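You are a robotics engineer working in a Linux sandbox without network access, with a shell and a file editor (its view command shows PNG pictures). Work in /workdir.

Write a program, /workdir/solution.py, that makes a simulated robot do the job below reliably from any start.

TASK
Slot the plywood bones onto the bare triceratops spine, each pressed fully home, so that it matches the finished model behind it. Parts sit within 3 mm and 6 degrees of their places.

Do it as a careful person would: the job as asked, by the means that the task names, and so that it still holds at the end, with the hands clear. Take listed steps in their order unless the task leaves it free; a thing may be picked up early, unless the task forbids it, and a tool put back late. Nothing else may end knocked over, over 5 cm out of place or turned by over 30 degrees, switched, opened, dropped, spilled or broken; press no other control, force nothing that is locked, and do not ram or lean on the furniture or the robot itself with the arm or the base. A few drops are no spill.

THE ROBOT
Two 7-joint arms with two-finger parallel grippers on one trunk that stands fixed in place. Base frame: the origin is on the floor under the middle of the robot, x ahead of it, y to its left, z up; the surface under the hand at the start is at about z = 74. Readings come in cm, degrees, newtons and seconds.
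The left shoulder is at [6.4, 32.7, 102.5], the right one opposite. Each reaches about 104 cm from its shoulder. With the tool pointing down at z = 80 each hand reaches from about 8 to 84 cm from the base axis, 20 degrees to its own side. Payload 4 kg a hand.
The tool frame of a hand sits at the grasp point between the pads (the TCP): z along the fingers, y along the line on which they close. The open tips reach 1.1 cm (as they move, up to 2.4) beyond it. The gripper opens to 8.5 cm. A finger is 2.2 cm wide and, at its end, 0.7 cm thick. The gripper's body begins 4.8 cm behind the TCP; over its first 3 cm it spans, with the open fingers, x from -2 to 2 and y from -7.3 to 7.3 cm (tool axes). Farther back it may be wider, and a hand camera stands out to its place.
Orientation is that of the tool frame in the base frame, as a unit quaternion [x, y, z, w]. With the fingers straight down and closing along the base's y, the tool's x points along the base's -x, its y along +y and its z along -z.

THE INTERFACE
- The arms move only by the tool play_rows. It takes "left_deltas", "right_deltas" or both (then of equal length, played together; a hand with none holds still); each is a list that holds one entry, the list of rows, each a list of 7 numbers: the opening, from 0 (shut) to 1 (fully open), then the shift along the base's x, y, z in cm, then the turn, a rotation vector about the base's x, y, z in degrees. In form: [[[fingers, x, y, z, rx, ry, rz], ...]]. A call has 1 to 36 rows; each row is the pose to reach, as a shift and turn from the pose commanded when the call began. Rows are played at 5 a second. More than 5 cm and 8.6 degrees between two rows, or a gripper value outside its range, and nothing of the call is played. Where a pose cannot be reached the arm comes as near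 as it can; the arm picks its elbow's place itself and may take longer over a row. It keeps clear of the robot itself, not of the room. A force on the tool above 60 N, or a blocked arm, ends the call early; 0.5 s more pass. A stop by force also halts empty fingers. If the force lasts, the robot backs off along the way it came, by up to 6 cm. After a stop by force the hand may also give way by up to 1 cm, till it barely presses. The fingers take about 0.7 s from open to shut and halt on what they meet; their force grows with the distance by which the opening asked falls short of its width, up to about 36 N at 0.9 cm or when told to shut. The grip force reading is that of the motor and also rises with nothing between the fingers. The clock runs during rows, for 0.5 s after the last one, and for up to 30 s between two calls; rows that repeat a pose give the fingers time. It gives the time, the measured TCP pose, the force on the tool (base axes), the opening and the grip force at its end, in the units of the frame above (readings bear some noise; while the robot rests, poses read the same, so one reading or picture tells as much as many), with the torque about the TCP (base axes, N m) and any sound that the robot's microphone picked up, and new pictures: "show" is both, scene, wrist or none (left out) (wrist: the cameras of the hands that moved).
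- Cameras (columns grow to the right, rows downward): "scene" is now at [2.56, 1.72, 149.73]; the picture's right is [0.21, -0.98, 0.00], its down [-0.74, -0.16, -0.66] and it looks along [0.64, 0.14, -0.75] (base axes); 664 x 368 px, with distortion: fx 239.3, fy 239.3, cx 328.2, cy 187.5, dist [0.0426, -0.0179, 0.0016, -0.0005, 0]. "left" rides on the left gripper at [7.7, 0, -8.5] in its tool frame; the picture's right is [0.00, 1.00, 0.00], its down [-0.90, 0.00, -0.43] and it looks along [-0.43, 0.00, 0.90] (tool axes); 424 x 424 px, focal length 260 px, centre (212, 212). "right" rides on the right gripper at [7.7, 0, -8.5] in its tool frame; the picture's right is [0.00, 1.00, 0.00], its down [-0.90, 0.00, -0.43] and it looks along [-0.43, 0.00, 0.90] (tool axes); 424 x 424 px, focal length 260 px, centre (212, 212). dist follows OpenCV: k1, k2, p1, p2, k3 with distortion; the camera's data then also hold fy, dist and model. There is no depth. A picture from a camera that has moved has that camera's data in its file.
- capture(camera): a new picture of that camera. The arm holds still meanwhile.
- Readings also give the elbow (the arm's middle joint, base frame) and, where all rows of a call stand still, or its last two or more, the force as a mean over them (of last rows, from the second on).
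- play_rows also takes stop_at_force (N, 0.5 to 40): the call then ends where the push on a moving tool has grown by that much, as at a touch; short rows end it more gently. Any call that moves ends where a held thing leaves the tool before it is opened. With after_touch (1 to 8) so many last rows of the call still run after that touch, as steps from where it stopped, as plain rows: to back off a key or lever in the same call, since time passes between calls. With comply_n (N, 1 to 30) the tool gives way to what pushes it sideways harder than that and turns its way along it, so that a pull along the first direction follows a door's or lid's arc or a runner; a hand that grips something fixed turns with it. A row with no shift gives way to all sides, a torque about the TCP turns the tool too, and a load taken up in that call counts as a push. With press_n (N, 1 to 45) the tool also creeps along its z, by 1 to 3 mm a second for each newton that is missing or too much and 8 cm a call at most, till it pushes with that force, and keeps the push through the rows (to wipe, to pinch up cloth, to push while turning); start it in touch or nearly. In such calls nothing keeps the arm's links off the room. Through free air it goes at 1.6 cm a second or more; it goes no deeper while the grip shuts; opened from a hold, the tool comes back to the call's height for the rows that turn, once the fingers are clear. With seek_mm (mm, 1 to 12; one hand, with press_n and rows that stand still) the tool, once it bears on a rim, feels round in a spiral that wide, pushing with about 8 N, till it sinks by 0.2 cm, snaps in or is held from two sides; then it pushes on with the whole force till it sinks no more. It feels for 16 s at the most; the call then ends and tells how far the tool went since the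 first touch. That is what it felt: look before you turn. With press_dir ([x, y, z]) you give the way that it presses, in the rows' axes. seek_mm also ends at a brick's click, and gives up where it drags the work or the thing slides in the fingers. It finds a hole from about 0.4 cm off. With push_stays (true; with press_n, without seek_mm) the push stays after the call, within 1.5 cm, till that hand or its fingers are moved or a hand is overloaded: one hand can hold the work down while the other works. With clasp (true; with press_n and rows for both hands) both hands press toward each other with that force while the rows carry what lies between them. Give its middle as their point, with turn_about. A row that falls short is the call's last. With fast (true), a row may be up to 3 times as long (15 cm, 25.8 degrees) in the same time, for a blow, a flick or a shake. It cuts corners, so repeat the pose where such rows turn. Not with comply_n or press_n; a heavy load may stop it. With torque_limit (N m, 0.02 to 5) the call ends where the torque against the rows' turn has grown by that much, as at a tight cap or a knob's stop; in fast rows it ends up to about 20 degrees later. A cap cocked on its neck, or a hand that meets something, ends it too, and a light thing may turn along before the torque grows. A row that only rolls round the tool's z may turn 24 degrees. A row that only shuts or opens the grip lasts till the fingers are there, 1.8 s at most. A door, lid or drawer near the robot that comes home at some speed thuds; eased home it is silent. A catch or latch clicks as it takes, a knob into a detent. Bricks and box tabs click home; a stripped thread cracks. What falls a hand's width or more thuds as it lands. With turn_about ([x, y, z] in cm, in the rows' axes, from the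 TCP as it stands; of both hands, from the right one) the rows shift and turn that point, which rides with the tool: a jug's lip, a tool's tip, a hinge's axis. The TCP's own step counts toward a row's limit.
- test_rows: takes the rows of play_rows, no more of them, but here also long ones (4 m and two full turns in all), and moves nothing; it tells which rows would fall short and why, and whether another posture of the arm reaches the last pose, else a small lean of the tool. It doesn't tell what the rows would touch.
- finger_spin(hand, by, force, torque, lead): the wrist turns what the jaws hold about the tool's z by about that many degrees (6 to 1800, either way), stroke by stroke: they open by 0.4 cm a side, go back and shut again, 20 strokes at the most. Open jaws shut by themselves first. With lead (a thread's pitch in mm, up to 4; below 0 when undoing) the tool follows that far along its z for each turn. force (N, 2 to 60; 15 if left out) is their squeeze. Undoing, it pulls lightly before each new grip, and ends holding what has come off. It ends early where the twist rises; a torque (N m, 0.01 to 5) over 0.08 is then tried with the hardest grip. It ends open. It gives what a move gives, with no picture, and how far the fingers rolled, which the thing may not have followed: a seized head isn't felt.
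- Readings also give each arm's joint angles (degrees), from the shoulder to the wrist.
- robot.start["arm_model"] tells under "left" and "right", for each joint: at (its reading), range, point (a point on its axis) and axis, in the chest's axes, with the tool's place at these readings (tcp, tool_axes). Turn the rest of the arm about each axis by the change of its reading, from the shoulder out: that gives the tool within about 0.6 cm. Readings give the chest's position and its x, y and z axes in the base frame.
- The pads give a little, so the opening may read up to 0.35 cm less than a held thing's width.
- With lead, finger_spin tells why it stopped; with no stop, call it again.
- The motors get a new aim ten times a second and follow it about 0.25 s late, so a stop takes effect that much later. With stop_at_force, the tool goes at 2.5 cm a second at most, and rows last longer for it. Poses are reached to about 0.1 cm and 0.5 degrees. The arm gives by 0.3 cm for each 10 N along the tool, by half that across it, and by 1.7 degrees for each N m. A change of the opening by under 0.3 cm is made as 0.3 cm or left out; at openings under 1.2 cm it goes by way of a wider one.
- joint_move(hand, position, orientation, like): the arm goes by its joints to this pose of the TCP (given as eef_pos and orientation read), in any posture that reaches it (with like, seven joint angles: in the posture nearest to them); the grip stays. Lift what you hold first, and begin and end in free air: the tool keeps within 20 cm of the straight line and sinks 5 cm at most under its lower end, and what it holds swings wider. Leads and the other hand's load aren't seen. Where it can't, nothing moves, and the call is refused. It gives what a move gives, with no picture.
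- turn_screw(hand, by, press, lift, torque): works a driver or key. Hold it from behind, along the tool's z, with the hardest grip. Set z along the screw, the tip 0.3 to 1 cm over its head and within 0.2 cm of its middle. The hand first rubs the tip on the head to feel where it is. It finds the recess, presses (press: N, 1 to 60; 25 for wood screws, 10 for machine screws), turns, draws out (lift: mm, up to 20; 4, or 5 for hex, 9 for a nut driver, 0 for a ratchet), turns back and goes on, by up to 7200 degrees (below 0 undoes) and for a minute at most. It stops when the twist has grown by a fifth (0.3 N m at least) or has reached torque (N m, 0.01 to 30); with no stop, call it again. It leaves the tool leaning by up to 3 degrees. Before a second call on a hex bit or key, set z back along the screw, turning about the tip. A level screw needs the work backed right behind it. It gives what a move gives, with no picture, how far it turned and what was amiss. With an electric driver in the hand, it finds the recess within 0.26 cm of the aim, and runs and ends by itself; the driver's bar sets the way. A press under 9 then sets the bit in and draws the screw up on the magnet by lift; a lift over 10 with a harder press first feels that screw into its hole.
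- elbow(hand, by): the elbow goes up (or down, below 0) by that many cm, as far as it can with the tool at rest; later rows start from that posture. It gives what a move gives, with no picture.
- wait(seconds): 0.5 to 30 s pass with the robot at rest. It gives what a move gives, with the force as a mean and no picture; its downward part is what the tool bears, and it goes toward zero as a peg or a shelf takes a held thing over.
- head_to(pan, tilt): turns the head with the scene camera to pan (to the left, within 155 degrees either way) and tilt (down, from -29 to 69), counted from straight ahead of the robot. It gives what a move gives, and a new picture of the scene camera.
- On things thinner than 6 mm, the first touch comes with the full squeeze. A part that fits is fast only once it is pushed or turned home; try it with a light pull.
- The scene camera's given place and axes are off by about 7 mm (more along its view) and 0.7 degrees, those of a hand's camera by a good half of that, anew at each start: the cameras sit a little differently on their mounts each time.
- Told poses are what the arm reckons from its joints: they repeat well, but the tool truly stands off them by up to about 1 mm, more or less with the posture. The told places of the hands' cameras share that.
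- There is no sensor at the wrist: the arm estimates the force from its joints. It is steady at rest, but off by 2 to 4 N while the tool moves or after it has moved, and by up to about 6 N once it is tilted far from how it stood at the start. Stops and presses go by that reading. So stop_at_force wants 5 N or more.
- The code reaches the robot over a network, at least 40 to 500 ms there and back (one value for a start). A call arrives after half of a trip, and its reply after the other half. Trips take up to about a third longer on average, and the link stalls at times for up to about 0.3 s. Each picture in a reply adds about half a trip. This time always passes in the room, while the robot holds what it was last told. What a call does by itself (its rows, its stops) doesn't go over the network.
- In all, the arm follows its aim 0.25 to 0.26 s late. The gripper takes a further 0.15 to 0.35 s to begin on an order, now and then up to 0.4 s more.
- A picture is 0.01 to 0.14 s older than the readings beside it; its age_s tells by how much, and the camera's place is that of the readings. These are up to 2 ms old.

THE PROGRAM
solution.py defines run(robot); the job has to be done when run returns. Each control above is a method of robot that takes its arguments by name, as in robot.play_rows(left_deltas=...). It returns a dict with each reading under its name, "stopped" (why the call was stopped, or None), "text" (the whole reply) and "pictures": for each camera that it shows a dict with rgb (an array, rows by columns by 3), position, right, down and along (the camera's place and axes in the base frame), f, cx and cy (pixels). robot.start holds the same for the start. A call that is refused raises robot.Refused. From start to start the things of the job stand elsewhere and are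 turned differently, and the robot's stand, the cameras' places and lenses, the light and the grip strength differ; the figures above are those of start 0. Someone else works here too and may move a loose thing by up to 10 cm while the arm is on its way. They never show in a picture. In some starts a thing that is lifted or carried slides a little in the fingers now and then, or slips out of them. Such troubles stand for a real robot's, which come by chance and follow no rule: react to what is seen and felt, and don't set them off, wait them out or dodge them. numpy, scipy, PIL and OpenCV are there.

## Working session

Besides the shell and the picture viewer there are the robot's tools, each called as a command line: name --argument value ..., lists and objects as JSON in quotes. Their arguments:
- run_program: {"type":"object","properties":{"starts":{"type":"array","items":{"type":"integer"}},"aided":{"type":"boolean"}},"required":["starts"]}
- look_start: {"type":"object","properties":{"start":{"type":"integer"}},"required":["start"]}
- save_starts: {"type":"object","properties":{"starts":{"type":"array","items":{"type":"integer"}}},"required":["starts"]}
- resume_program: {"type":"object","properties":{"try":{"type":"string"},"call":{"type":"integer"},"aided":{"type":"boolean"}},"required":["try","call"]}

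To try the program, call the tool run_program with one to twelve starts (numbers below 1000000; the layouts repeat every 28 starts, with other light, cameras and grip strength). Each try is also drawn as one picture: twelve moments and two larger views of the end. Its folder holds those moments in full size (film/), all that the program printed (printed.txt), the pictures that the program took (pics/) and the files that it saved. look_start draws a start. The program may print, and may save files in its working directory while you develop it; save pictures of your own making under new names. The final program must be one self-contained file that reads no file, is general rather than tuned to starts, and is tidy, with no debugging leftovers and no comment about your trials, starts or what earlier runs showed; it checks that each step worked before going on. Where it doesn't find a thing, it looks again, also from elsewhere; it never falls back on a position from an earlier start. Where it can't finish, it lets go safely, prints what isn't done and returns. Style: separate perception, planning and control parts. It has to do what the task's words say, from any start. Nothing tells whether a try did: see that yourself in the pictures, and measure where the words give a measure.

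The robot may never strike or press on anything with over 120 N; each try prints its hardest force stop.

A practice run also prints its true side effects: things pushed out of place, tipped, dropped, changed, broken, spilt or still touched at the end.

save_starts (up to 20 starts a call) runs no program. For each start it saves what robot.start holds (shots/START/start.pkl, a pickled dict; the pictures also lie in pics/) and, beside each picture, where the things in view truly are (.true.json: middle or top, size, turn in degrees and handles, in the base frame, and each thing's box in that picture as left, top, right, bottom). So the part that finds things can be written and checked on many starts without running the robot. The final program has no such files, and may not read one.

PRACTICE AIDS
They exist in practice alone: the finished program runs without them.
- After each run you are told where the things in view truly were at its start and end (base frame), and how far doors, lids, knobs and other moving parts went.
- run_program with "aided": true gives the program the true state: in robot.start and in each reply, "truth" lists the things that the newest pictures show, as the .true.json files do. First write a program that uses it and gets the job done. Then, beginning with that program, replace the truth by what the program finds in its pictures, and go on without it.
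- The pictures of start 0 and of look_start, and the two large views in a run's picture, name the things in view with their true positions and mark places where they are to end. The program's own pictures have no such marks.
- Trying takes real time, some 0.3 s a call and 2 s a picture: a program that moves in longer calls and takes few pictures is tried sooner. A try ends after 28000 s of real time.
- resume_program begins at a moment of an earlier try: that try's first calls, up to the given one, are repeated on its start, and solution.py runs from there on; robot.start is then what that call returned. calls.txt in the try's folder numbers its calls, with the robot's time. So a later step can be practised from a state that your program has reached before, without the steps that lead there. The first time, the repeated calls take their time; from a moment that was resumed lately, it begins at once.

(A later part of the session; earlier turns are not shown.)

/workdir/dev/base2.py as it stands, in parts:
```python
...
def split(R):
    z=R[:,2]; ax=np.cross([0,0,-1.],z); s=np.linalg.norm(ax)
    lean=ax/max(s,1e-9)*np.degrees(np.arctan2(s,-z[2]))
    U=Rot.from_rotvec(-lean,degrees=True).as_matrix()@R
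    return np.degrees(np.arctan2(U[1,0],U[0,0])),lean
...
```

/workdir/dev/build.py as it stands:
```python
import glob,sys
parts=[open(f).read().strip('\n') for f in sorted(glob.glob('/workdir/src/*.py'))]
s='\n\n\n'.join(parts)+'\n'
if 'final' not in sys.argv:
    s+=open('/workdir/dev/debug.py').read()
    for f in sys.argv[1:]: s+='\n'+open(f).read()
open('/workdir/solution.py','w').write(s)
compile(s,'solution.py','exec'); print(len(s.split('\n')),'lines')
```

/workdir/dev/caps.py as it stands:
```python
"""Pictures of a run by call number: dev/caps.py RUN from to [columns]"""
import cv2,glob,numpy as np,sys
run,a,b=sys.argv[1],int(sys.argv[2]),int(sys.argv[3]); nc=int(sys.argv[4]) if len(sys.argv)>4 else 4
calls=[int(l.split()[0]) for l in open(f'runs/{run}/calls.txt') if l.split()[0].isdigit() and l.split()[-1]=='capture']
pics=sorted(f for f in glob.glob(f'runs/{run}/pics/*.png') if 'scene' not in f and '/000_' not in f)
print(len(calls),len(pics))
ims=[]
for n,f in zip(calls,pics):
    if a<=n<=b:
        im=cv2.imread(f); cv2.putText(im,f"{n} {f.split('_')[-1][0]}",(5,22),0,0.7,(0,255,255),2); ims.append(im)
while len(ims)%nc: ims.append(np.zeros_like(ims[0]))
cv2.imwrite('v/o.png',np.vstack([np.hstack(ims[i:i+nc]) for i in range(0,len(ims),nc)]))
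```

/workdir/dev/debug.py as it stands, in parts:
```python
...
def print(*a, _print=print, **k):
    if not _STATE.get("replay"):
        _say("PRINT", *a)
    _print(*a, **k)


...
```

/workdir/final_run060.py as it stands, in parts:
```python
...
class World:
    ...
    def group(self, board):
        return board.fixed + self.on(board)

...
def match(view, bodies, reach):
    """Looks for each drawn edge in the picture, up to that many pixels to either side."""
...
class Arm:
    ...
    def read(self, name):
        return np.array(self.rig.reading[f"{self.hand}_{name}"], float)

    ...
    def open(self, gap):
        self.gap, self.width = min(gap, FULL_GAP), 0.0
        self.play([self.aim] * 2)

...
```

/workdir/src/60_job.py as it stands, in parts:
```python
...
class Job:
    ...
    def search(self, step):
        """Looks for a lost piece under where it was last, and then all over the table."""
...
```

```bash
cd /workdir; python3 - <<'E'
import pickle
L=pickle.load(open('runs/064_start295/log.pkl','rb'))
print(type(L),len(L))
if isinstance(L,tuple): L=L[-1]
off=0
for i,e in enumerate(L):
    if not isinstance(e,tuple): continue
    name,k,r=e
    if 120<=i<=150 and isinstance(r,dict) and r.get('truth'):
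        print(i,name,k if name=='capture' else '',[(t['name'],{a:b for a,b in t.items() if a not in('name','box')}) for t in r['truth'] if 'foreleg' in t['name'] or 'shoulder' in t['name']])
E
```

```text
<class 'tuple'> 2
120 capture {'camera': 'right'} [('yellow shoulder bone', {'centre': [62.8, -12.3, 85.6], 'size': [0.6, 9.0, 5.3], 'yaw': -75.0, 'tilt': 0, 'foot_top_z': [83.0, 88.3]}), ('blue foreleg', {'centre': [63.8, -32.7, 79.3], 'size': [4.6, 0.6, 9.2], 'yaw': -90.0, 'tilt': 0, 'foot_top_z': [74.7, 83.9]}), ('blue foreleg', {'centre': [63.7, -40.7, 79.3], 'size': [4.6, 0.6, 9.2], 'yaw': -90.0, 'tilt': 0, 'foot_top_z': [74.7, 83.9]})]
121 play_rows  [('yellow shoulder bone', {'centre': [62.8, -12.3, 85.6], 'size': [0.6, 9.0, 5.3], 'yaw': -75.0, 'tilt': 0, 'foot_top_z': [83.0, 88.3]}), ('blue foreleg', {'centre': [63.8, -32.7, 79.3], 'size': [4.6, 0.6, 9.2], 'yaw': -90.0, 'tilt': 0, 'foot_top_z': [74.7, 83.9]}), ('blue foreleg', {'centre': [63.7, -40.7, 79.3], 'size': [4.6, 0.6, 9.2], 'yaw': -90.0, 'tilt': 0, 'foot_top_z': [74.7, 83.9]})]
122 play_rows  [('yellow shoulder bone', {'centre': [62.8, -12.3, 85.6], 'size': [0.6, 9.0, 5.3], 'yaw': -75.0, 'tilt': 0, 'foot_top_z': [83.0, 88.3]}), ('blue foreleg', {'centre': [63.8, -32.7, 79.3], 'size': [4.6, 0.6, 9.2], 'yaw': -90.0, 'tilt': 0, 'foot_top_z': [74.7, 83.9]}), ('blue foreleg', {'centre': [63.7, -40.7, 79.3], 'size': [4.6, 0.6, 9.2], 'yaw': -90.0, 'tilt': 0, 'foot_top_z': [74.7, 83.9]})]
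123 play_rows  [('yellow shoulder bone', {'centre': [62.8, -12.3, 85.6], 'size': [0.6, 9.0, 5.3], 'yaw': -75.0, 'tilt': 0, 'foot_top_z': [83.0, 88.3]}), ('blue foreleg', {'centre': [63.8, -32.7, 79.3], 'size': [4.6, 0.6, 9.2], 'yaw': -90.0, 'tilt': 0, 'foot_top_z': [74.7, 83.9]}), ('blue foreleg', {'centre': [63.7, -40.7, 79.3], 'size': [4.6, 0.6, 9.2], 'yaw': -90.0, 'tilt': 0, 'foot_top_z': [74.7, 83.9]})]
124 play_rows  [('yellow shoulder bone', {'centre': [62.8, -12.3, 85.6], 'size': [0.6, 9.0, 5.3], 'yaw': -75.0, 'tilt': 0, 'foot_top_z': [83.0, 88.3]}), ('blue foreleg', {'centre': [63.8, -32.7, 79.3], 'size': [4.6, 0.6, 9.2], 'yaw': -90.0, 'tilt': 0, 'foot_top_z': [74.7, 83.9]}), ('blue foreleg', {'centre': [63.7, -40.7, 80.8], 'size': [4.6, 0.6, 9.2], 'yaw': -90.0, 'tilt': 0, 'foot_top_z': [76.2, 85.4]})]
125 play_rows  [('yellow shoulder bone', {'centre': [62.8, -12.3, 85.6], 'size': [0.6, 9.0, 5.3], 'yaw': -75.0, 'tilt': 0, 'foot_top_z': [83.0, 88.3]}), ('blue foreleg', {'centre': [63.8, -32.7, 79.3], 'size': [4.6, 0.6, 9.2], 'yaw': -90.0, 'tilt': 0, 'foot_top_z': [74.7, 83.9]}), ('blue foreleg', {'centre': [66.7, -12.9, 96.1], 'size': [4.6, 0.6, 9.2], 'yaw': -76.0, 'tilt': 0, 'foot_top_z': [91.5, 100.7]})]
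126 play_rows  [('yellow shoulder bone', {'centre': [62.8, -12.3, 85.6], 'size': [0.6, 9.0, 5.3], 'yaw': -75.0, 'tilt': 0, 'foot_top_z': [83.0, 88.3]}), ('blue foreleg', {'centre': [63.8, -32.7, 79.3], 'size': [4.6, 0.6, 9.2], 'yaw': -90.0, 'tilt': 0, 'foot_top_z': [74.7, 83.9]}), ('blue foreleg', {'centre': [66.7, -12.9, 96.1], 'size': [4.6, 0.6, 9.2], 'yaw': -76.0, 'tilt': 0, 'foot_top_z': [91.5, 100.6]})]
127 capture {'camera': 'right'} [('yellow shoulder bone', {'centre': [62.8, -12.3, 85.6], 'size': [0.6, 9.0, 5.3], 'yaw': -75.0, 'tilt': 0, 'foot_top_z': [83.0, 88.3]}), ('blue foreleg', {'centre': [63.8, -32.7, 79.3], 'size': [4.6, 0.6, 9.2], 'yaw': -90.0, 'tilt': 0, 'foot_top_z': [74.7, 83.9]}), ('blue foreleg', {'centre': [66.7, -12.9, 96.1], 'size': [4.6, 0.6, 9.2], 'yaw': -76.0, 'tilt': 0, 'foot_top_z': [91.5, 100.6]})]
128 capture {'camera': 'left'} [('yellow shoulder bone', {'centre': [62.8, -12.3, 85.6], 'size': [0.6, 9.0, 5.3], 'yaw': -75.0, 'tilt': 0, 'foot_top_z': [83.0, 88.3]}), ('blue foreleg', {'centre': [63.8, -32.7, 79.3], 'size': [4.6, 0.6, 9.2], 'yaw': -90.0, 'tilt': 0, 'foot_top_z': [74.7, 83.9]}), ('blue foreleg', {'centre': [66.7, -12.9, 96.0], 'size': [4.6, 0.6, 9.2], 'yaw': -76.0, 'tilt': 0, 'foot_top_z': [91.5, 100.6]})]
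129 play_rows  [('yellow shoulder bone', {'centre': [62.8, -12.3, 85.6], 'size': [0.6, 9.0, 5.3], 'yaw': -75.0, 'tilt': 0, 'foot_top_z': [83.0, 88.3]}), ('blue foreleg', {'centre': [63.8, -32.7, 79.3], 'size': [4.6, 0.6, 9.2], 'yaw': -90.0, 'tilt': 0, 'foot_top_z': [74.7, 83.9]}), ('blue foreleg', {'centre': [66.6, -13.0, 84.3], 'size': [4.6, 0.6, 9.2], 'yaw': -76.0, 'tilt': 1, 'foot_top_z': [79.7, 88.9]})]
130 capture {'camera': 'right'} [('yellow shoulder bone', {'centre': [62.8, -12.3, 85.6], 'size': [0.6, 9.0, 5.3], 'yaw': -75.0, 'tilt': 0, 'foot_top_z': [83.0, 88.3]}), ('blue foreleg', {'centre': [63.8, -32.7, 79.3], 'size': [4.6, 0.6, 9.2], 'yaw': -90.0, 'tilt': 0, 'foot_top_z': [74.7, 83.9]}), ('blue foreleg', {'centre': [66.6, -13.0, 84.3], 'size': [4.6, 0.6, 9.2], 'yaw': -76.0, 'tilt': 1, 'foot_top_z': [79.7, 88.9]})]
131 capture {'camera': 'left'} [('yellow shoulder bone', {'centre': [62.8, -12.3, 85.6], 'size': [0.6, 9.0, 5.3], 'yaw': -75.0, 'tilt': 0, 'foot_top_z': [83.0, 88.3]}), ('blue foreleg', {'centre': [63.8, -32.7, 79.3], 'size': [4.6, 0.6, 9.2], 'yaw': -90.0, 'tilt': 0, 'foot_top_z': [74.7, 83.9]}), ('blue foreleg', {'centre': [66.6, -13.0, 84.3], 'size': [4.6, 0.6, 9.2], 'yaw': -76.0, 'tilt': 1, 'foot_top_z': [79.7, 88.9]})]
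132 play_rows  [('yellow shoulder bone', {'centre': [62.8, -12.3, 85.6], 'size': [0.6, 9.0, 5.3], 'yaw': -75.0, 'tilt': 0, 'foot_top_z': [83.0, 88.3]}), ('blue foreleg', {'centre': [63.8, -32.7, 79.3], 'size': [4.6, 0.6, 9.2], 'yaw': -90.0, 'tilt': 0, 'foot_top_z': [74.7, 83.9]}), ('blue foreleg', {'centre': [66.5, -12.5, 82.6], 'size': [4.6, 0.6, 9.2], 'yaw': -75.0, 'tilt': 4, 'foot_top_z': [77.9, 87.3]})]
133 play_rows  [('yellow shoulder bone', {'centre': [62.8, -12.3, 85.6], 'size': [0.6, 9.0, 5.3], 'yaw': -75.0, 'tilt': 0, 'foot_top_z': [83.0, 88.3]}), ('blue foreleg', {'centre': [63.8, -32.7, 79.3], 'size': [4.6, 0.6, 9.2], 'yaw': -90.0, 'tilt': 0, 'foot_top_z': [74.7, 83.9]}), ('blue foreleg', {'centre': [66.5, -12.5, 82.5], 'size': [4.6, 0.6, 9.2], 'yaw': -75.0, 'tilt': 4, 'foot_top_z': [77.8, 87.3]})]
134 play_rows  [('yellow shoulder bone', {'centre': [62.8, -12.3, 85.6], 'size': [0.6, 9.0, 5.3], 'yaw': -75.0, 'tilt': 0, 'foot_top_z': [83.0, 88.3]}), ('blue foreleg', {'centre': [63.8, -32.7, 79.3], 'size': [4.6, 0.6, 9.2], 'yaw': -90.0, 'tilt': 0, 'foot_top_z': [74.7, 83.9]}), ('blue foreleg', {'centre': [66.5, -12.3, 82.4], 'size': [4.6, 0.6, 9.2], 'yaw': -75.0, 'tilt': 9, 'foot_top_z': [77.6, 87.3]})]
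135 play_rows  [('yellow shoulder bone', {'centre': [62.8, -12.3, 85.6], 'size': [0.6, 9.0, 5.3], 'yaw': -75.0, 'tilt': 0, 'foot_top_z': [83.0, 88.3]}), ('blue foreleg', {'centre': [63.8, -32.7, 79.3], 'size': [4.6, 0.6, 9.2], 'yaw': -90.0, 'tilt': 0, 'foot_top_z': [74.7, 83.9]}), ('blue foreleg', {'centre': [66.4, -11.9, 82.2], 'size': [4.6, 0.6, 9.2], 'yaw': -75.0, 'tilt': 23, 'foot_top_z': [77.1, 87.3]})]
136 play_rows  [('yellow shoulder bone', {'centre': [62.8, -12.3, 85.6], 'size': [0.6, 9.0, 5.3], 'yaw': -75.0, 'tilt': 0, 'foot_top_z': [83.0, 88.3]}), ('blue foreleg', {'centre': [63.8, -32.7, 79.3], 'size': [4.6, 0.6, 9.2], 'yaw': -90.0, 'tilt': 0, 'foot_top_z': [74.7, 83.9]}), ('blue foreleg', {'centre': [66.4, -11.8, 82.1], 'size': [4.6, 0.6, 9.2], 'yaw': -75.0, 'tilt': 27, 'foot_top_z': [77.0, 87.3]})]
137 play_rows  [('yellow shoulder bone', {'centre': [62.8, -12.3, 85.6], 'size': [0.6, 9.0, 5.3], 'yaw': -75.0, 'tilt': 0, 'foot_top_z': [83.0, 88.3]}), ('blue foreleg', {'centre': [63.8, -32.7, 79.3], 'size': [4.6, 0.6, 9.2], 'yaw': -90.0, 'tilt': 0, 'foot_top_z': [74.7, 83.9]}), ('blue foreleg', {'centre': [66.2, -11.4, 82.0], 'size': [4.6, 0.6, 9.2], 'yaw': -75.0, 'tilt': 41, 'foot_top_z': [77.1, 87.0]})]
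138 play_rows  [('yellow shoulder bone', {'centre': [62.8, -12.3, 85.6], 'size': [0.6, 9.0, 5.3], 'yaw': -75.0, 'tilt': 0, 'foot_top_z': [83.0, 88.3]}), ('blue foreleg', {'centre': [63.8, -32.7, 79.3], 'size': [4.6, 0.6, 9.2], 'yaw': -90.0, 'tilt': 0, 'foot_top_z': [74.7, 83.9]}), ('blue foreleg', {'centre': [66.2, -11.4, 82.0], 'size': [4.6, 0.6, 9.2], 'yaw': -75.0, 'tilt': 41, 'foot_top_z': [77.1, 87.0]})]
139 play_rows  [('yellow shoulder bone', {'centre': [62.8, -12.3, 85.6], 'size': [0.6, 9.0, 5.3], 'yaw': -75.0, 'tilt': 0, 'foot_top_z': [83.0, 88.3]}), ('blue foreleg', {'centre': [63.8, -32.7, 79.3], 'size': [4.6, 0.6, 9.2], 'yaw': -90.0, 'tilt': 0, 'foot_top_z': [74.7, 83.9]}), ('blue foreleg', {'centre': [66.1, -11.0, 82.1], 'size': [4.6, 0.6, 9.2], 'yaw': -75.0, 'tilt': 56, 'foot_top_z': [77.6, 86.6]})]
140 play_rows  [('yellow shoulder bone', {'centre': [62.8, -12.3, 85.6], 'size': [0.6, 9.0, 5.3], 'yaw': -75.0, 'tilt': 0, 'foot_top_z': [83.0, 88.3]}), ('blue foreleg', {'centre': [63.8, -32.7, 79.3], 'size': [4.6, 0.6, 9.2], 'yaw': -90.0, 'tilt': 0, 'foot_top_z': [74.7, 83.9]}), ('blue foreleg', {'centre': [66.1, -11.0, 82.1], 'size': [4.6, 0.6, 9.2], 'yaw': -75.0, 'tilt': 56, 'foot_top_z': [77.6, 86.6]})]
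141 capture {'camera': 'left'} [('yellow shoulder bone', {'centre': [62.8, -12.3, 85.6], 'size': [0.6, 9.0, 5.3], 'yaw': -75.0, 'tilt': 0, 'foot_top_z': [83.0, 88.3]}), ('blue foreleg', {'centre': [63.8, -32.7, 79.3], 'size': [4.6, 0.6, 9.2], 'yaw': -90.0, 'tilt': 0, 'foot_top_z': [74.7, 83.9]}), ('blue foreleg', {'centre': [66.1, -11.0, 82.1], 'size': [4.6, 0.6, 9.2], 'yaw': -75.0, 'tilt': 56, 'foot_top_z': [77.6, 86.6]})]
142 play_rows  [('yellow shoulder bone', {'centre': [62.8, -12.3, 85.6], 'size': [0.6, 9.0, 5.3], 'yaw': -75.0, 'tilt': 0, 'foot_top_z': [83.0, 88.3]}), ('blue foreleg', {'centre': [63.8, -32.7, 79.3], 'size': [4.6, 0.6, 9.2], 'yaw': -90.0, 'tilt': 0, 'foot_top_z': [74.7, 83.9]}), ('blue foreleg', {'centre': [66.1, -11.0, 82.1], 'size': [4.6, 0.6, 9.2], 'yaw': -75.0, 'tilt': 56, 'foot_top_z': [77.6, 86.6]})]
143 play_rows  [('yellow shoulder bone', {'centre': [62.8, -12.3, 85.6], 'size': [0.6, 9.0, 5.3], 'yaw': -75.0, 'tilt': 0, 'foot_top_z': [83.0, 88.3]}), ('blue foreleg', {'centre': [63.8, -32.7, 79.3], 'size': [4.6, 0.6, 9.2], 'yaw': -90.0, 'tilt': 0, 'foot_top_z': [74.7, 83.9]}), ('blue foreleg', {'centre': [66.1, -11.0, 82.1], 'size': [4.6, 0.6, 9.2], 'yaw': -75.0, 'tilt': 56, 'foot_top_z': [77.6, 86.6]})]
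144 capture {'camera': 'left'} [('yellow shoulder bone', {'centre': [62.8, -12.3, 85.6], 'size': [0.6, 9.0, 5.3], 'yaw': -75.0, 'tilt': 0, 'foot_top_z': [83.0, 88.3]}), ('blue foreleg', {'centre': [63.8, -32.7, 79.3], 'size': [4.6, 0.6, 9.2], 'yaw': -90.0, 'tilt': 0, 'foot_top_z': [74.7, 83.9]}), ('blue foreleg', {'centre': [66.1, -11.0, 82.1], 'size': [4.6, 0.6, 9.2], 'yaw': -75.0, 'tilt': 56, 'foot_top_z': [77.6, 86.6]})]
145 play_rows  [('yellow shoulder bone', {'centre': [62.8, -12.3, 85.6], 'size': [0.6, 9.0, 5.3], 'yaw': -75.0, 'tilt': 0, 'foot_top_z': [83.0, 88.3]}), ('blue foreleg', {'centre': [63.8, -32.7, 79.3], 'size': [4.6, 0.6, 9.2], 'yaw': -90.0, 'tilt': 0, 'foot_top_z': [74.7, 83.9]}), ('blue foreleg', {'centre': [66.1, -11.0, 82.1], 'size': [4.6, 0.6, 9.2], 'yaw': -75.0, 'tilt': 56, 'foot_top_z': [77.6, 86.6]})]
146 play_rows  [('yellow shoulder bone', {'centre': [62.8, -12.3, 85.6], 'size': [0.6, 9.0, 5.3], 'yaw': -75.0, 'tilt': 0, 'foot_top_z': [83.0, 88.3]}), ('blue foreleg', {'centre': [63.8, -32.7, 79.3], 'size': [4.6, 0.6, 9.2], 'yaw': -90.0, 'tilt': 0, 'foot_top_z': [74.7, 83.9]}), ('blue foreleg', {'centre': [66.1, -11.0, 82.1], 'size': [4.6, 0.6, 9.2], 'yaw': -75.0, 'tilt': 56, 'foot_top_z': [77.6, 86.6]})]
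147 play_rows  [('yellow shoulder bone', {'centre': [62.8, -12.3, 85.6], 'size': [0.6, 9.0, 5.3], 'yaw': -75.0, 'tilt': 0, 'foot_top_z': [83.0, 88.3]}), ('blue foreleg', {'centre': [63.8, -32.7, 79.3], 'size': [4.6, 0.6, 9.2], 'yaw': -90.0, 'tilt': 0, 'foot_top_z': [74.7, 83.9]}), ('blue foreleg', {'centre': [66.1, -11.0, 82.1], 'size': [4.6, 0.6, 9.2], 'yaw': -75.0, 'tilt': 56, 'foot_top_z': [77.6, 86.6]})]
148 capture {'camera': 'right'} [('yellow shoulder bone', {'centre': [62.8, -12.3, 85.6], 'size': [0.6, 9.0, 5.3], 'yaw': -75.0, 'tilt': 0, 'foot_top_z': [83.0, 88.3]}), ('blue foreleg', {'centre': [63.8, -32.7, 79.3], 'size': [4.6, 0.6, 9.2], 'yaw': -90.0, 'tilt': 0, 'foot_top_z': [74.7, 83.9]}), ('blue foreleg', {'centre': [66.1, -11.0, 82.1], 'size': [4.6, 0.6, 9.2], 'yaw': -75.0, 'tilt': 56, 'foot_top_z': [77.6, 86.6]})]
149 play_rows  [('yellow shoulder bone', {'centre': [62.8, -12.3, 85.6], 'size': [0.6, 9.0, 5.3], 'yaw': -75.0, 'tilt': 0, 'foot_top_z': [83.0, 88.3]}), ('blue foreleg', {'centre': [63.8, -32.7, 79.3], 'size': [4.6, 0.6, 9.2], 'yaw': -90.0, 'tilt': 0, 'foot_top_z': [74.7, 83.9]}), ('blue foreleg', {'centre': [66.1, -11.0, 82.1], 'size': [4.6, 0.6, 9.2], 'yaw': -75.0, 'tilt': 56, 'foot_top_z': [77.6, 86.6]})]
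150 capture {'camera': 'right'} [('yellow shoulder bone', {'centre': [62.8, -12.3, 85.6], 'size': [0.6, 9.0, 5.3], 'yaw': -75.0, 'tilt': 0, 'foot_top_z': [83.0, 88.3]}), ('blue foreleg', {'centre': [63.8, -32.7, 79.3], 'size': [4.6, 0.6, 9.2], 'yaw': -90.0, 'tilt': 0, 'foot_top_z': [74.7, 83.9]}), ('blue foreleg', {'centre': [66.1, -11.0, 82.1], 'size': [4.6, 0.6, 9.2], 'yaw': -75.0, 'tilt': 56, 'foot_top_z': [77.6, 86.6]})]
```

```bash
cd /workdir; for r in 023 024 035 036 040 047 051 052 060 061 062; do n=$(ls -d runs/${r}_* 2>/dev/null | wc -l); echo "== $r ($n)"; grep -H "slot\|snapped\|home" runs/${r}_*/printed.txt | cut -c1-140; done; cat dev/presses.py | head -30; sed -n 1,20p src/50_control.py; grep -n "def vantage" -A42 src/40_planning.py; grep -n "def facing" -B2 -A12 src/40_planning.py
```

```text
== 023 (12)
== 024 (12)
== 035 (12)
== 036 (12)
runs/036_start181/printed.txt:hind leg: it has not snapped home
== 040 (12)
runs/040_start218/printed.txt:hind leg: it is not seen to be home
== 047 (12)
runs/047_start239/printed.txt:foreleg: it has not snapped home
runs/047_start240/printed.txt:short rib: it is no longer over its slot
== 051 (12)
== 052 (8)
== 060 (12)
== 061 (12)
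== 062 (4)
runs/062_start295/printed.txt:foreleg: it does not go into its slot
runs/062_start295/printed.txt:foreleg: it has not snapped home
"""For each press of a run: the heights over home and the forces, step by step."""
import sys,glob,re
for f in sorted(glob.glob(f'/workdir/runs/{sys.argv[1]}*/trace.txt')):
    print('==',f.split('/')[-2]); L=open(f).read().split('\n'); out=[]; bias=''
    for i,l in enumerate(L):
        if 'BIAS' in l: bias=re.sub(r'\s+',' ',l.strip()[5:])
        if l.startswith('PRINT') or 'CRASH' in l: print(l[:80])
        m=re.match(r'\s+> press (left|right) \[\s*(\S+)\s+(\S+)\s+(\S+?)\s*\]',l)
        if m:
            steps=[]
            for k in L[i+1:]:
                z=re.search(r'r \[\s*\S+\s+\S+\s+(\S+?)\s*\] F \[\s*(\S+)\s+(\S+)\s+(\S+?)\s*\]',k)
                if not z: break
                steps.append((float(z.group(1))-float(m.group(4)),float(z.group(4)),'snap' in k))
            if steps[0][0]>0.45 or not any(s[2] for s in steps) or len(sys.argv)>2:
                print(' ',bias,'|',' '.join(f'{h:.1f}/{F:.0f}'+'*'*s for h,F,s in steps[:-1] or steps))
            bias='' if bias else bias
# ======================================================================================
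# Control: moving an arm, gripping and pressing
# ======================================================================================

MOST_ROWS = 36
TOUCH = 8
MOUTH_PUSH, HOME_PUSH = 14, 47
MOUTH_HEIGHT = 1.5
EDGE_SQUEEZE = 0.5
MOST_TWIST = 45


class Rig:
    """The robot, its latest readings, and whether a snap has been heard since that was last cleared."""

    def __init__(self, robot):
        self.robot, self.reading, self.snapped = robot, dict(robot.start), False

    def call(self, name, **arguments):
        try:
188:def vantage(world, arm, target, distances, preference, obstacles=()):
189-    """The best viewpoint that an arm can get to and away from, or None.
190-
191-    obstacles are the other arm's spheres as it stands, and as it is going to stand.
192-    """
193-    things = cloud([body for body in world.bodies() if body not in world.on(arm)])
194-    model, shape = arm.model, arm.shape
195-    free = (tool for tool in viewpoints(model, target, distances, preference, arm.aim)
196-            if shape.lowest(tool) >= CEILING and shape.clearance(tool, things) > 2.5
197-            and all(arm_gap(model, [[tool]], spheres) > ARM_CLEARANCE + 1.5 for spheres in obstacles))
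198-    for tool in itertools.islice(free, 25):
199-        there_and_back = route(world, arm, arm.aim, tool) + route(world, arm, tool, model.park)
200-        if all(arm_gap(model, there_and_back, spheres) > ARM_CLEARANCE for spheres in obstacles[:1]):
201-            return tool
202-    return None
203-
204-
205-def viewpoints(model, target, distances, preference, near):
206-    """Tool poses whose camera looks at the target, the best and nearest first.
207-
208-    preference(direction, tool) rates a direction of view; less is better.
209-    """
210-    rated = []
211-    for lean, axes in leaning_axes((12, 24, 34, 44), 15):
212-        direction = axes @ CAMERA_AXES[:, 2]
213-        for rank, distance in enumerate(distances):
214-            tool = pose(target - distance * direction - axes @ CAMERA_PLACE, axes)
215-            cost = preference(direction, tool)
216-            if cost < np.inf:
217-                way = np.linalg.norm(tool[:3, 3] - near[:3, 3]) / 150 + np.linalg.norm(axes - near[:3, :3]) / 8
218-                rated.append((cost + model.strain(tool) + 0.3 * rank + lean / 200 + way, tool))
219-    return [tool for cost, tool in sorted(rated, key=by_first) if cost < np.inf]
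220-
221-
222-def facing(normal, elevation):
223-    """Prefers views of a face with that normal from about that many degrees above."""
224-    def preference(direction, _):
225-        squareness, steepness = abs(unit(direction[:2]) @ normal[:2]), np.degrees(np.arcsin(-direction[2]))
226-        if squareness < 0.55 or abs(steepness - elevation) > 16:
227-            return np.inf
228-        return 5 * (1 - min(squareness, 0.92)) ** 2 + ((steepness - elevation) / 16) ** 2
229-    return preference
230-
220-
221-
222:def facing(normal, elevation):
223-    """Prefers views of a face with that normal from about that many degrees above."""
224-    def preference(direction, _):
225-        squareness, steepness = abs(unit(direction[:2]) @ normal[:2]), np.degrees(np.arcsin(-direction[2]))
226-        if squareness < 0.55 or abs(steepness - elevation) > 16:
227-            return np.inf
228-        return 5 * (1 - min(squareness, 0.92)) ** 2 + ((steepness - elevation) / 16) ** 2
229-    return preference
230-
231-
232-def anywhere(direction, _):
233-    """Prefers flat views, from any side."""
234-    return 3 * direction[2] ** 2
```

```bash
cd /workdir; python3 dev/caps.py 064_start295 128 132 2
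```

```text
82 82
```

View /workdir/v/o.png

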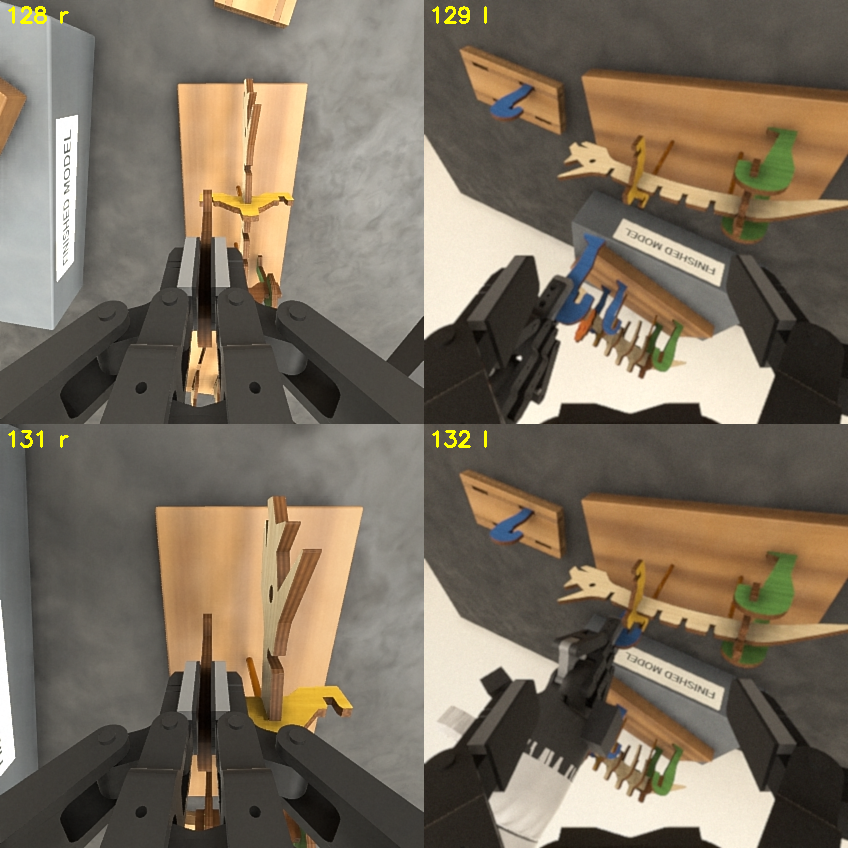

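```bash
cd /workdir; cat > dev/p2.py <<'E'
import glob,re
tot={}
for f in sorted(glob.glob('/workdir/runs/*/trace.txt')):
    if int(f.split('/')[-2][:3])<18: continue
    L=open(f).read().split('\n'); kind=''
    for i,l in enumerate(L):
        m=re.match(r'\s+> insert\s+(.*)',l)
        if m: kind=m.group(1).strip()
        m=re.match(r'\s+> press (left|right) \[\s*(\S+)\s+(\S+)\s+(\S+?)\s*\]',l)
        if m:
            steps=[]
            for k in L[i+1:]:
                z=re.search(r'r \[\s*\S+\s+\S+\s+(\S+?)\s*\] F \[\s*(\S+)\s+(\S+)\s+(\S+?)\s*\]',k)
                if not z: break
                steps.append((float(z.group(1))-float(m.group(4)),float(z.group(4)),'snap' in k))
            if not steps: continue
            leg='leg' in kind; tot[leg]=tot.get(leg,0)+1
            if steps[0][0]>0.45 or not any(s[2] for s in steps):
                print(f.split('/')[-2],kind.ljust(13),' '.join(f'{h:.1f}/{F:.0f}'+'*'*s for h,F,s in steps[:-1] or steps))
print(tot)
E
python3 dev/p2.py | cut -c1-170 | tail -90
```

```text
042_start223 hind leg      0.2/3 0.1/10 0.1/16 0.1/22 0.1/30 0.1/35 0.1/41 0.1/47 0.1/54
042_start223 hind leg      0.4/-0 0.4/6 0.4/12 0.4/18 0.4/24 0.4/29 0.4/35 0.4/40 0.4/2
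042_start223 hind leg      0.1/3 0.1/8 0.1/14 0.1/20 0.1/26 0.1/31 0.0/36 0.0/41 0.1/2
042_start223 hind leg      0.5/-1 0.5/6 0.5/11 0.5/17 0.5/22 0.5/28 0.5/35 0.3/38 -0.2/37 -0.7/38
042_start223 hind leg      0.1/3 0.1/8 0.1/14 0.1/19 0.1/24 0.1/30 0.1/35 0.0/41 0.1/4
042_start223 hind leg      0.5/1 0.5/6 0.4/12 0.4/18 0.4/24 0.4/30 0.4/36 0.4/40 -0.2/37 -0.7/36
042_start223 hind leg      0.2/1 0.2/6 0.2/12 0.2/18 0.2/24 0.2/29 0.2/34 0.2/40 0.2/2
042_start226 hind leg      0.2/5
042_start229 hind leg      0.1/4
042_start229 hind leg      0.8/1
042_start229 hind leg      0.8/1
042_start229 hind leg      0.8/0
042_start230 hip bone      1.0/-0
042_start230 hip bone      1.0/0
042_start230 hip bone      0.9/-0
042_start230 hip bone      1.0/0
042_start230 hip bone      1.1/2
042_start230 hip bone      0.8/0
042_start230 hip bone      1.1/1
042_start230 hip bone      0.9/0
042_start230 hip bone      1.1/-0
042_start230 hip bone      1.0/-1
042_start230 hip bone      2.1/-0
043_start231 hip bone      1.1/0 1.1/7 1.1/13 1.1/19
043_start231 hip bone      2.2/0
043_start231 hind leg      1.2/0 1.2/8 0.2/-0 0.1/6 0.1/12 -0.0/18 -0.0/25 -0.3/29 -0.4/34 -0.4/41 -0.5/48
043_start231 foreleg       0.9/-0 0.9/5 0.9/10 0.9/15
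043_start231 foreleg       2.1/0
043_start231 foreleg       1.2/1 1.2/6 1.2/12 1.1/16
043_start231 foreleg       0.9/2 0.9/8 0.9/14 0.9/18
043_start231 foreleg       1.5/2 1.5/8 1.5/13
043_start231 foreleg       2.1/2
043_start231 foreleg       1.5/1
043_start231 foreleg       1.1/1 1.1/6 1.1/12 1.0/16
043_start231 short rib     1.0/-0 0.5/-0 0.1/2 0.1/9 0.0/13*
043_start231 frill         1.1/1 1.1/7 1.1/12 1.1/17
043_start231 frill         1.2/1 1.2/7 1.2/12 1.2/18
043_start231 frill         1.1/1 1.1/6 1.1/12 1.1/17
043_start231 frill         2.4/-1
043_start232 shoulder bone 0.9/-2 0.4/-1 0.0/2 0.0/10 0.0/15 -0.1/21*
043_start232 hind leg      1.0/1 1.0/7 1.0/13 1.0/18
043_start232 hind leg      1.4/0 0.8/1 0.4/0 0.2/3 0.2/9 0.0/15*
043_start232 middle rib    1.1/1 1.1/8 1.1/14
043_start232 middle rib    1.1/1 1.1/8 1.1/14
043_start232 middle rib    0.9/0 0.9/7 0.9/13
043_start232 middle rib    2.1/1
043_start233 shoulder bone 1.0/2 1.0/8 1.0/14 1.0/20
043_start233 shoulder bone 1.0/0 1.0/6 1.0/11 1.0/17
043_start233 hind leg      0.9/3 0.9/7 0.9/13 0.8/17
043_start233 hind leg      1.2/2 1.2/8 1.2/13 1.1/16
043_start233 hind leg      1.2/2 1.2/7 1.1/11 1.0/16
043_start233 hind leg      2.2/1
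043_start233 hind leg      1.5/1 1.5/6 1.5/12 1.4/15
043_start233 foreleg       1.2/0 1.2/6 1.2/13 1.2/19
043_start233 foreleg       0.9/1 0.5/0 0.1/2 0.1/9 0.0/13*
043_start233 long rib      1.2/0 1.2/6 1.2/12 1.2/18
043_start233 long rib      1.2/0 1.2/6 1.2/11 1.2/17
043_start233 long rib      1.2/0 1.2/6 1.2/13
043_start233 long rib      2.2/2
043_start233 short rib     2.3/2
043_start233 frill         1.2/-0 1.2/6 1.2/10 1.2/16
043_start233 frill         1.2/2 1.2/7 1.2/12 1.2/17
046_start230 hip bone      1.0/-1 1.0/6 1.0/13 1.0/20
046_start230 hip bone      2.2/-1
046_start230 long rib      0.7/-2 0.3/-1 0.1/3 0.1/10 -0.0/17*
046_start230 short rib     0.7/-1 0.3/-1 0.1/4 0.0/10*
046_start234 hind leg      0.1/2
046_start235 hind leg      0.0/2
046_start235 hind leg      1.7/2
046_start236 foreleg       2.9/1
046_start236 foreleg       2.8/-0
046_start236 foreleg       2.8/-1
046_start236 foreleg       2.9/0
046_start236 foreleg       3.1/0
046_start236 foreleg       2.9/2
046_start236 foreleg       2.9/-0
046_start236 foreleg       2.8/-1
046_start236 foreleg       2.9/-1
048_start240 middle rib    1.0/1 0.5/2 0.2/3 0.1/11 0.1/18 0.0/24*
048_start240 short rib     1.6/-0
048_start240 short rib     0.7/0 0.4/2 0.4/8 0.3/14 0.3/20 0.3/25 0.3/31 0.1/33 0.1/39 0.0/45
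050_start400 hip bone      0.0/3
050_start403 short rib     0.7/1 0.2/2 0.0/5 0.0/10 -0.0/14*
063_start295 foreleg       1.7/-0
063_start295 foreleg       2.6/-1
063_start295 foreleg       2.0/1
063_start295 foreleg       1.1/1 1.1/7 1.1/14
063_start295 foreleg       0.6/0 0.6/6 0.2/7 0.1/12 -0.0/16*
064_start295 foreleg       0.9/-2 0.9/4 0.7/8 0.1/6 -0.0/10 -0.6/10
{False: 447, True: 334}
```

```bash
cd /workdir; python3 dev/build.py final; awk 'length>124' solution.py | wc -l; cp solution.py final_run065.py; cp -r src src_ctx17; diff final_run060.py final_run065.py; grep -n "open(\"\|open('\|pickle\|truth" solution.py | head
```

```text
2866 lines
0
967c967
<     spine = world.group(world.spine)
---
>     spine, tallies = world.group(world.spine), [0]
969,970c969,978
<     rating = best_fit([(view, bodies) for view in views], {world.spine.link: STANDING, **freedom}, guesses,
<                       lambda found: 1.2 * support(found, [piece]) * (board_support(found, spine) > FAIR), 1.2 * CERTAIN)
---
> 
>     def rate(found):
>         """A guess must not gain by putting the piece where fewer of its edges would show."""
>         if board_support(found, spine) <= FAIR:
>             return 0
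>         tallies.append(sum(edges.agreement().sum() for edges in found if edges.body is piece))
>         return 1.2 * support(found, [piece]) * (tallies[-1] > 0.8 * max(tallies))
> 
>     rating = best_fit([(view, bodies) for view in views], {world.spine.link: STANDING, **freedom}, guesses, rate,
>                       1.2 * CERTAIN)
```

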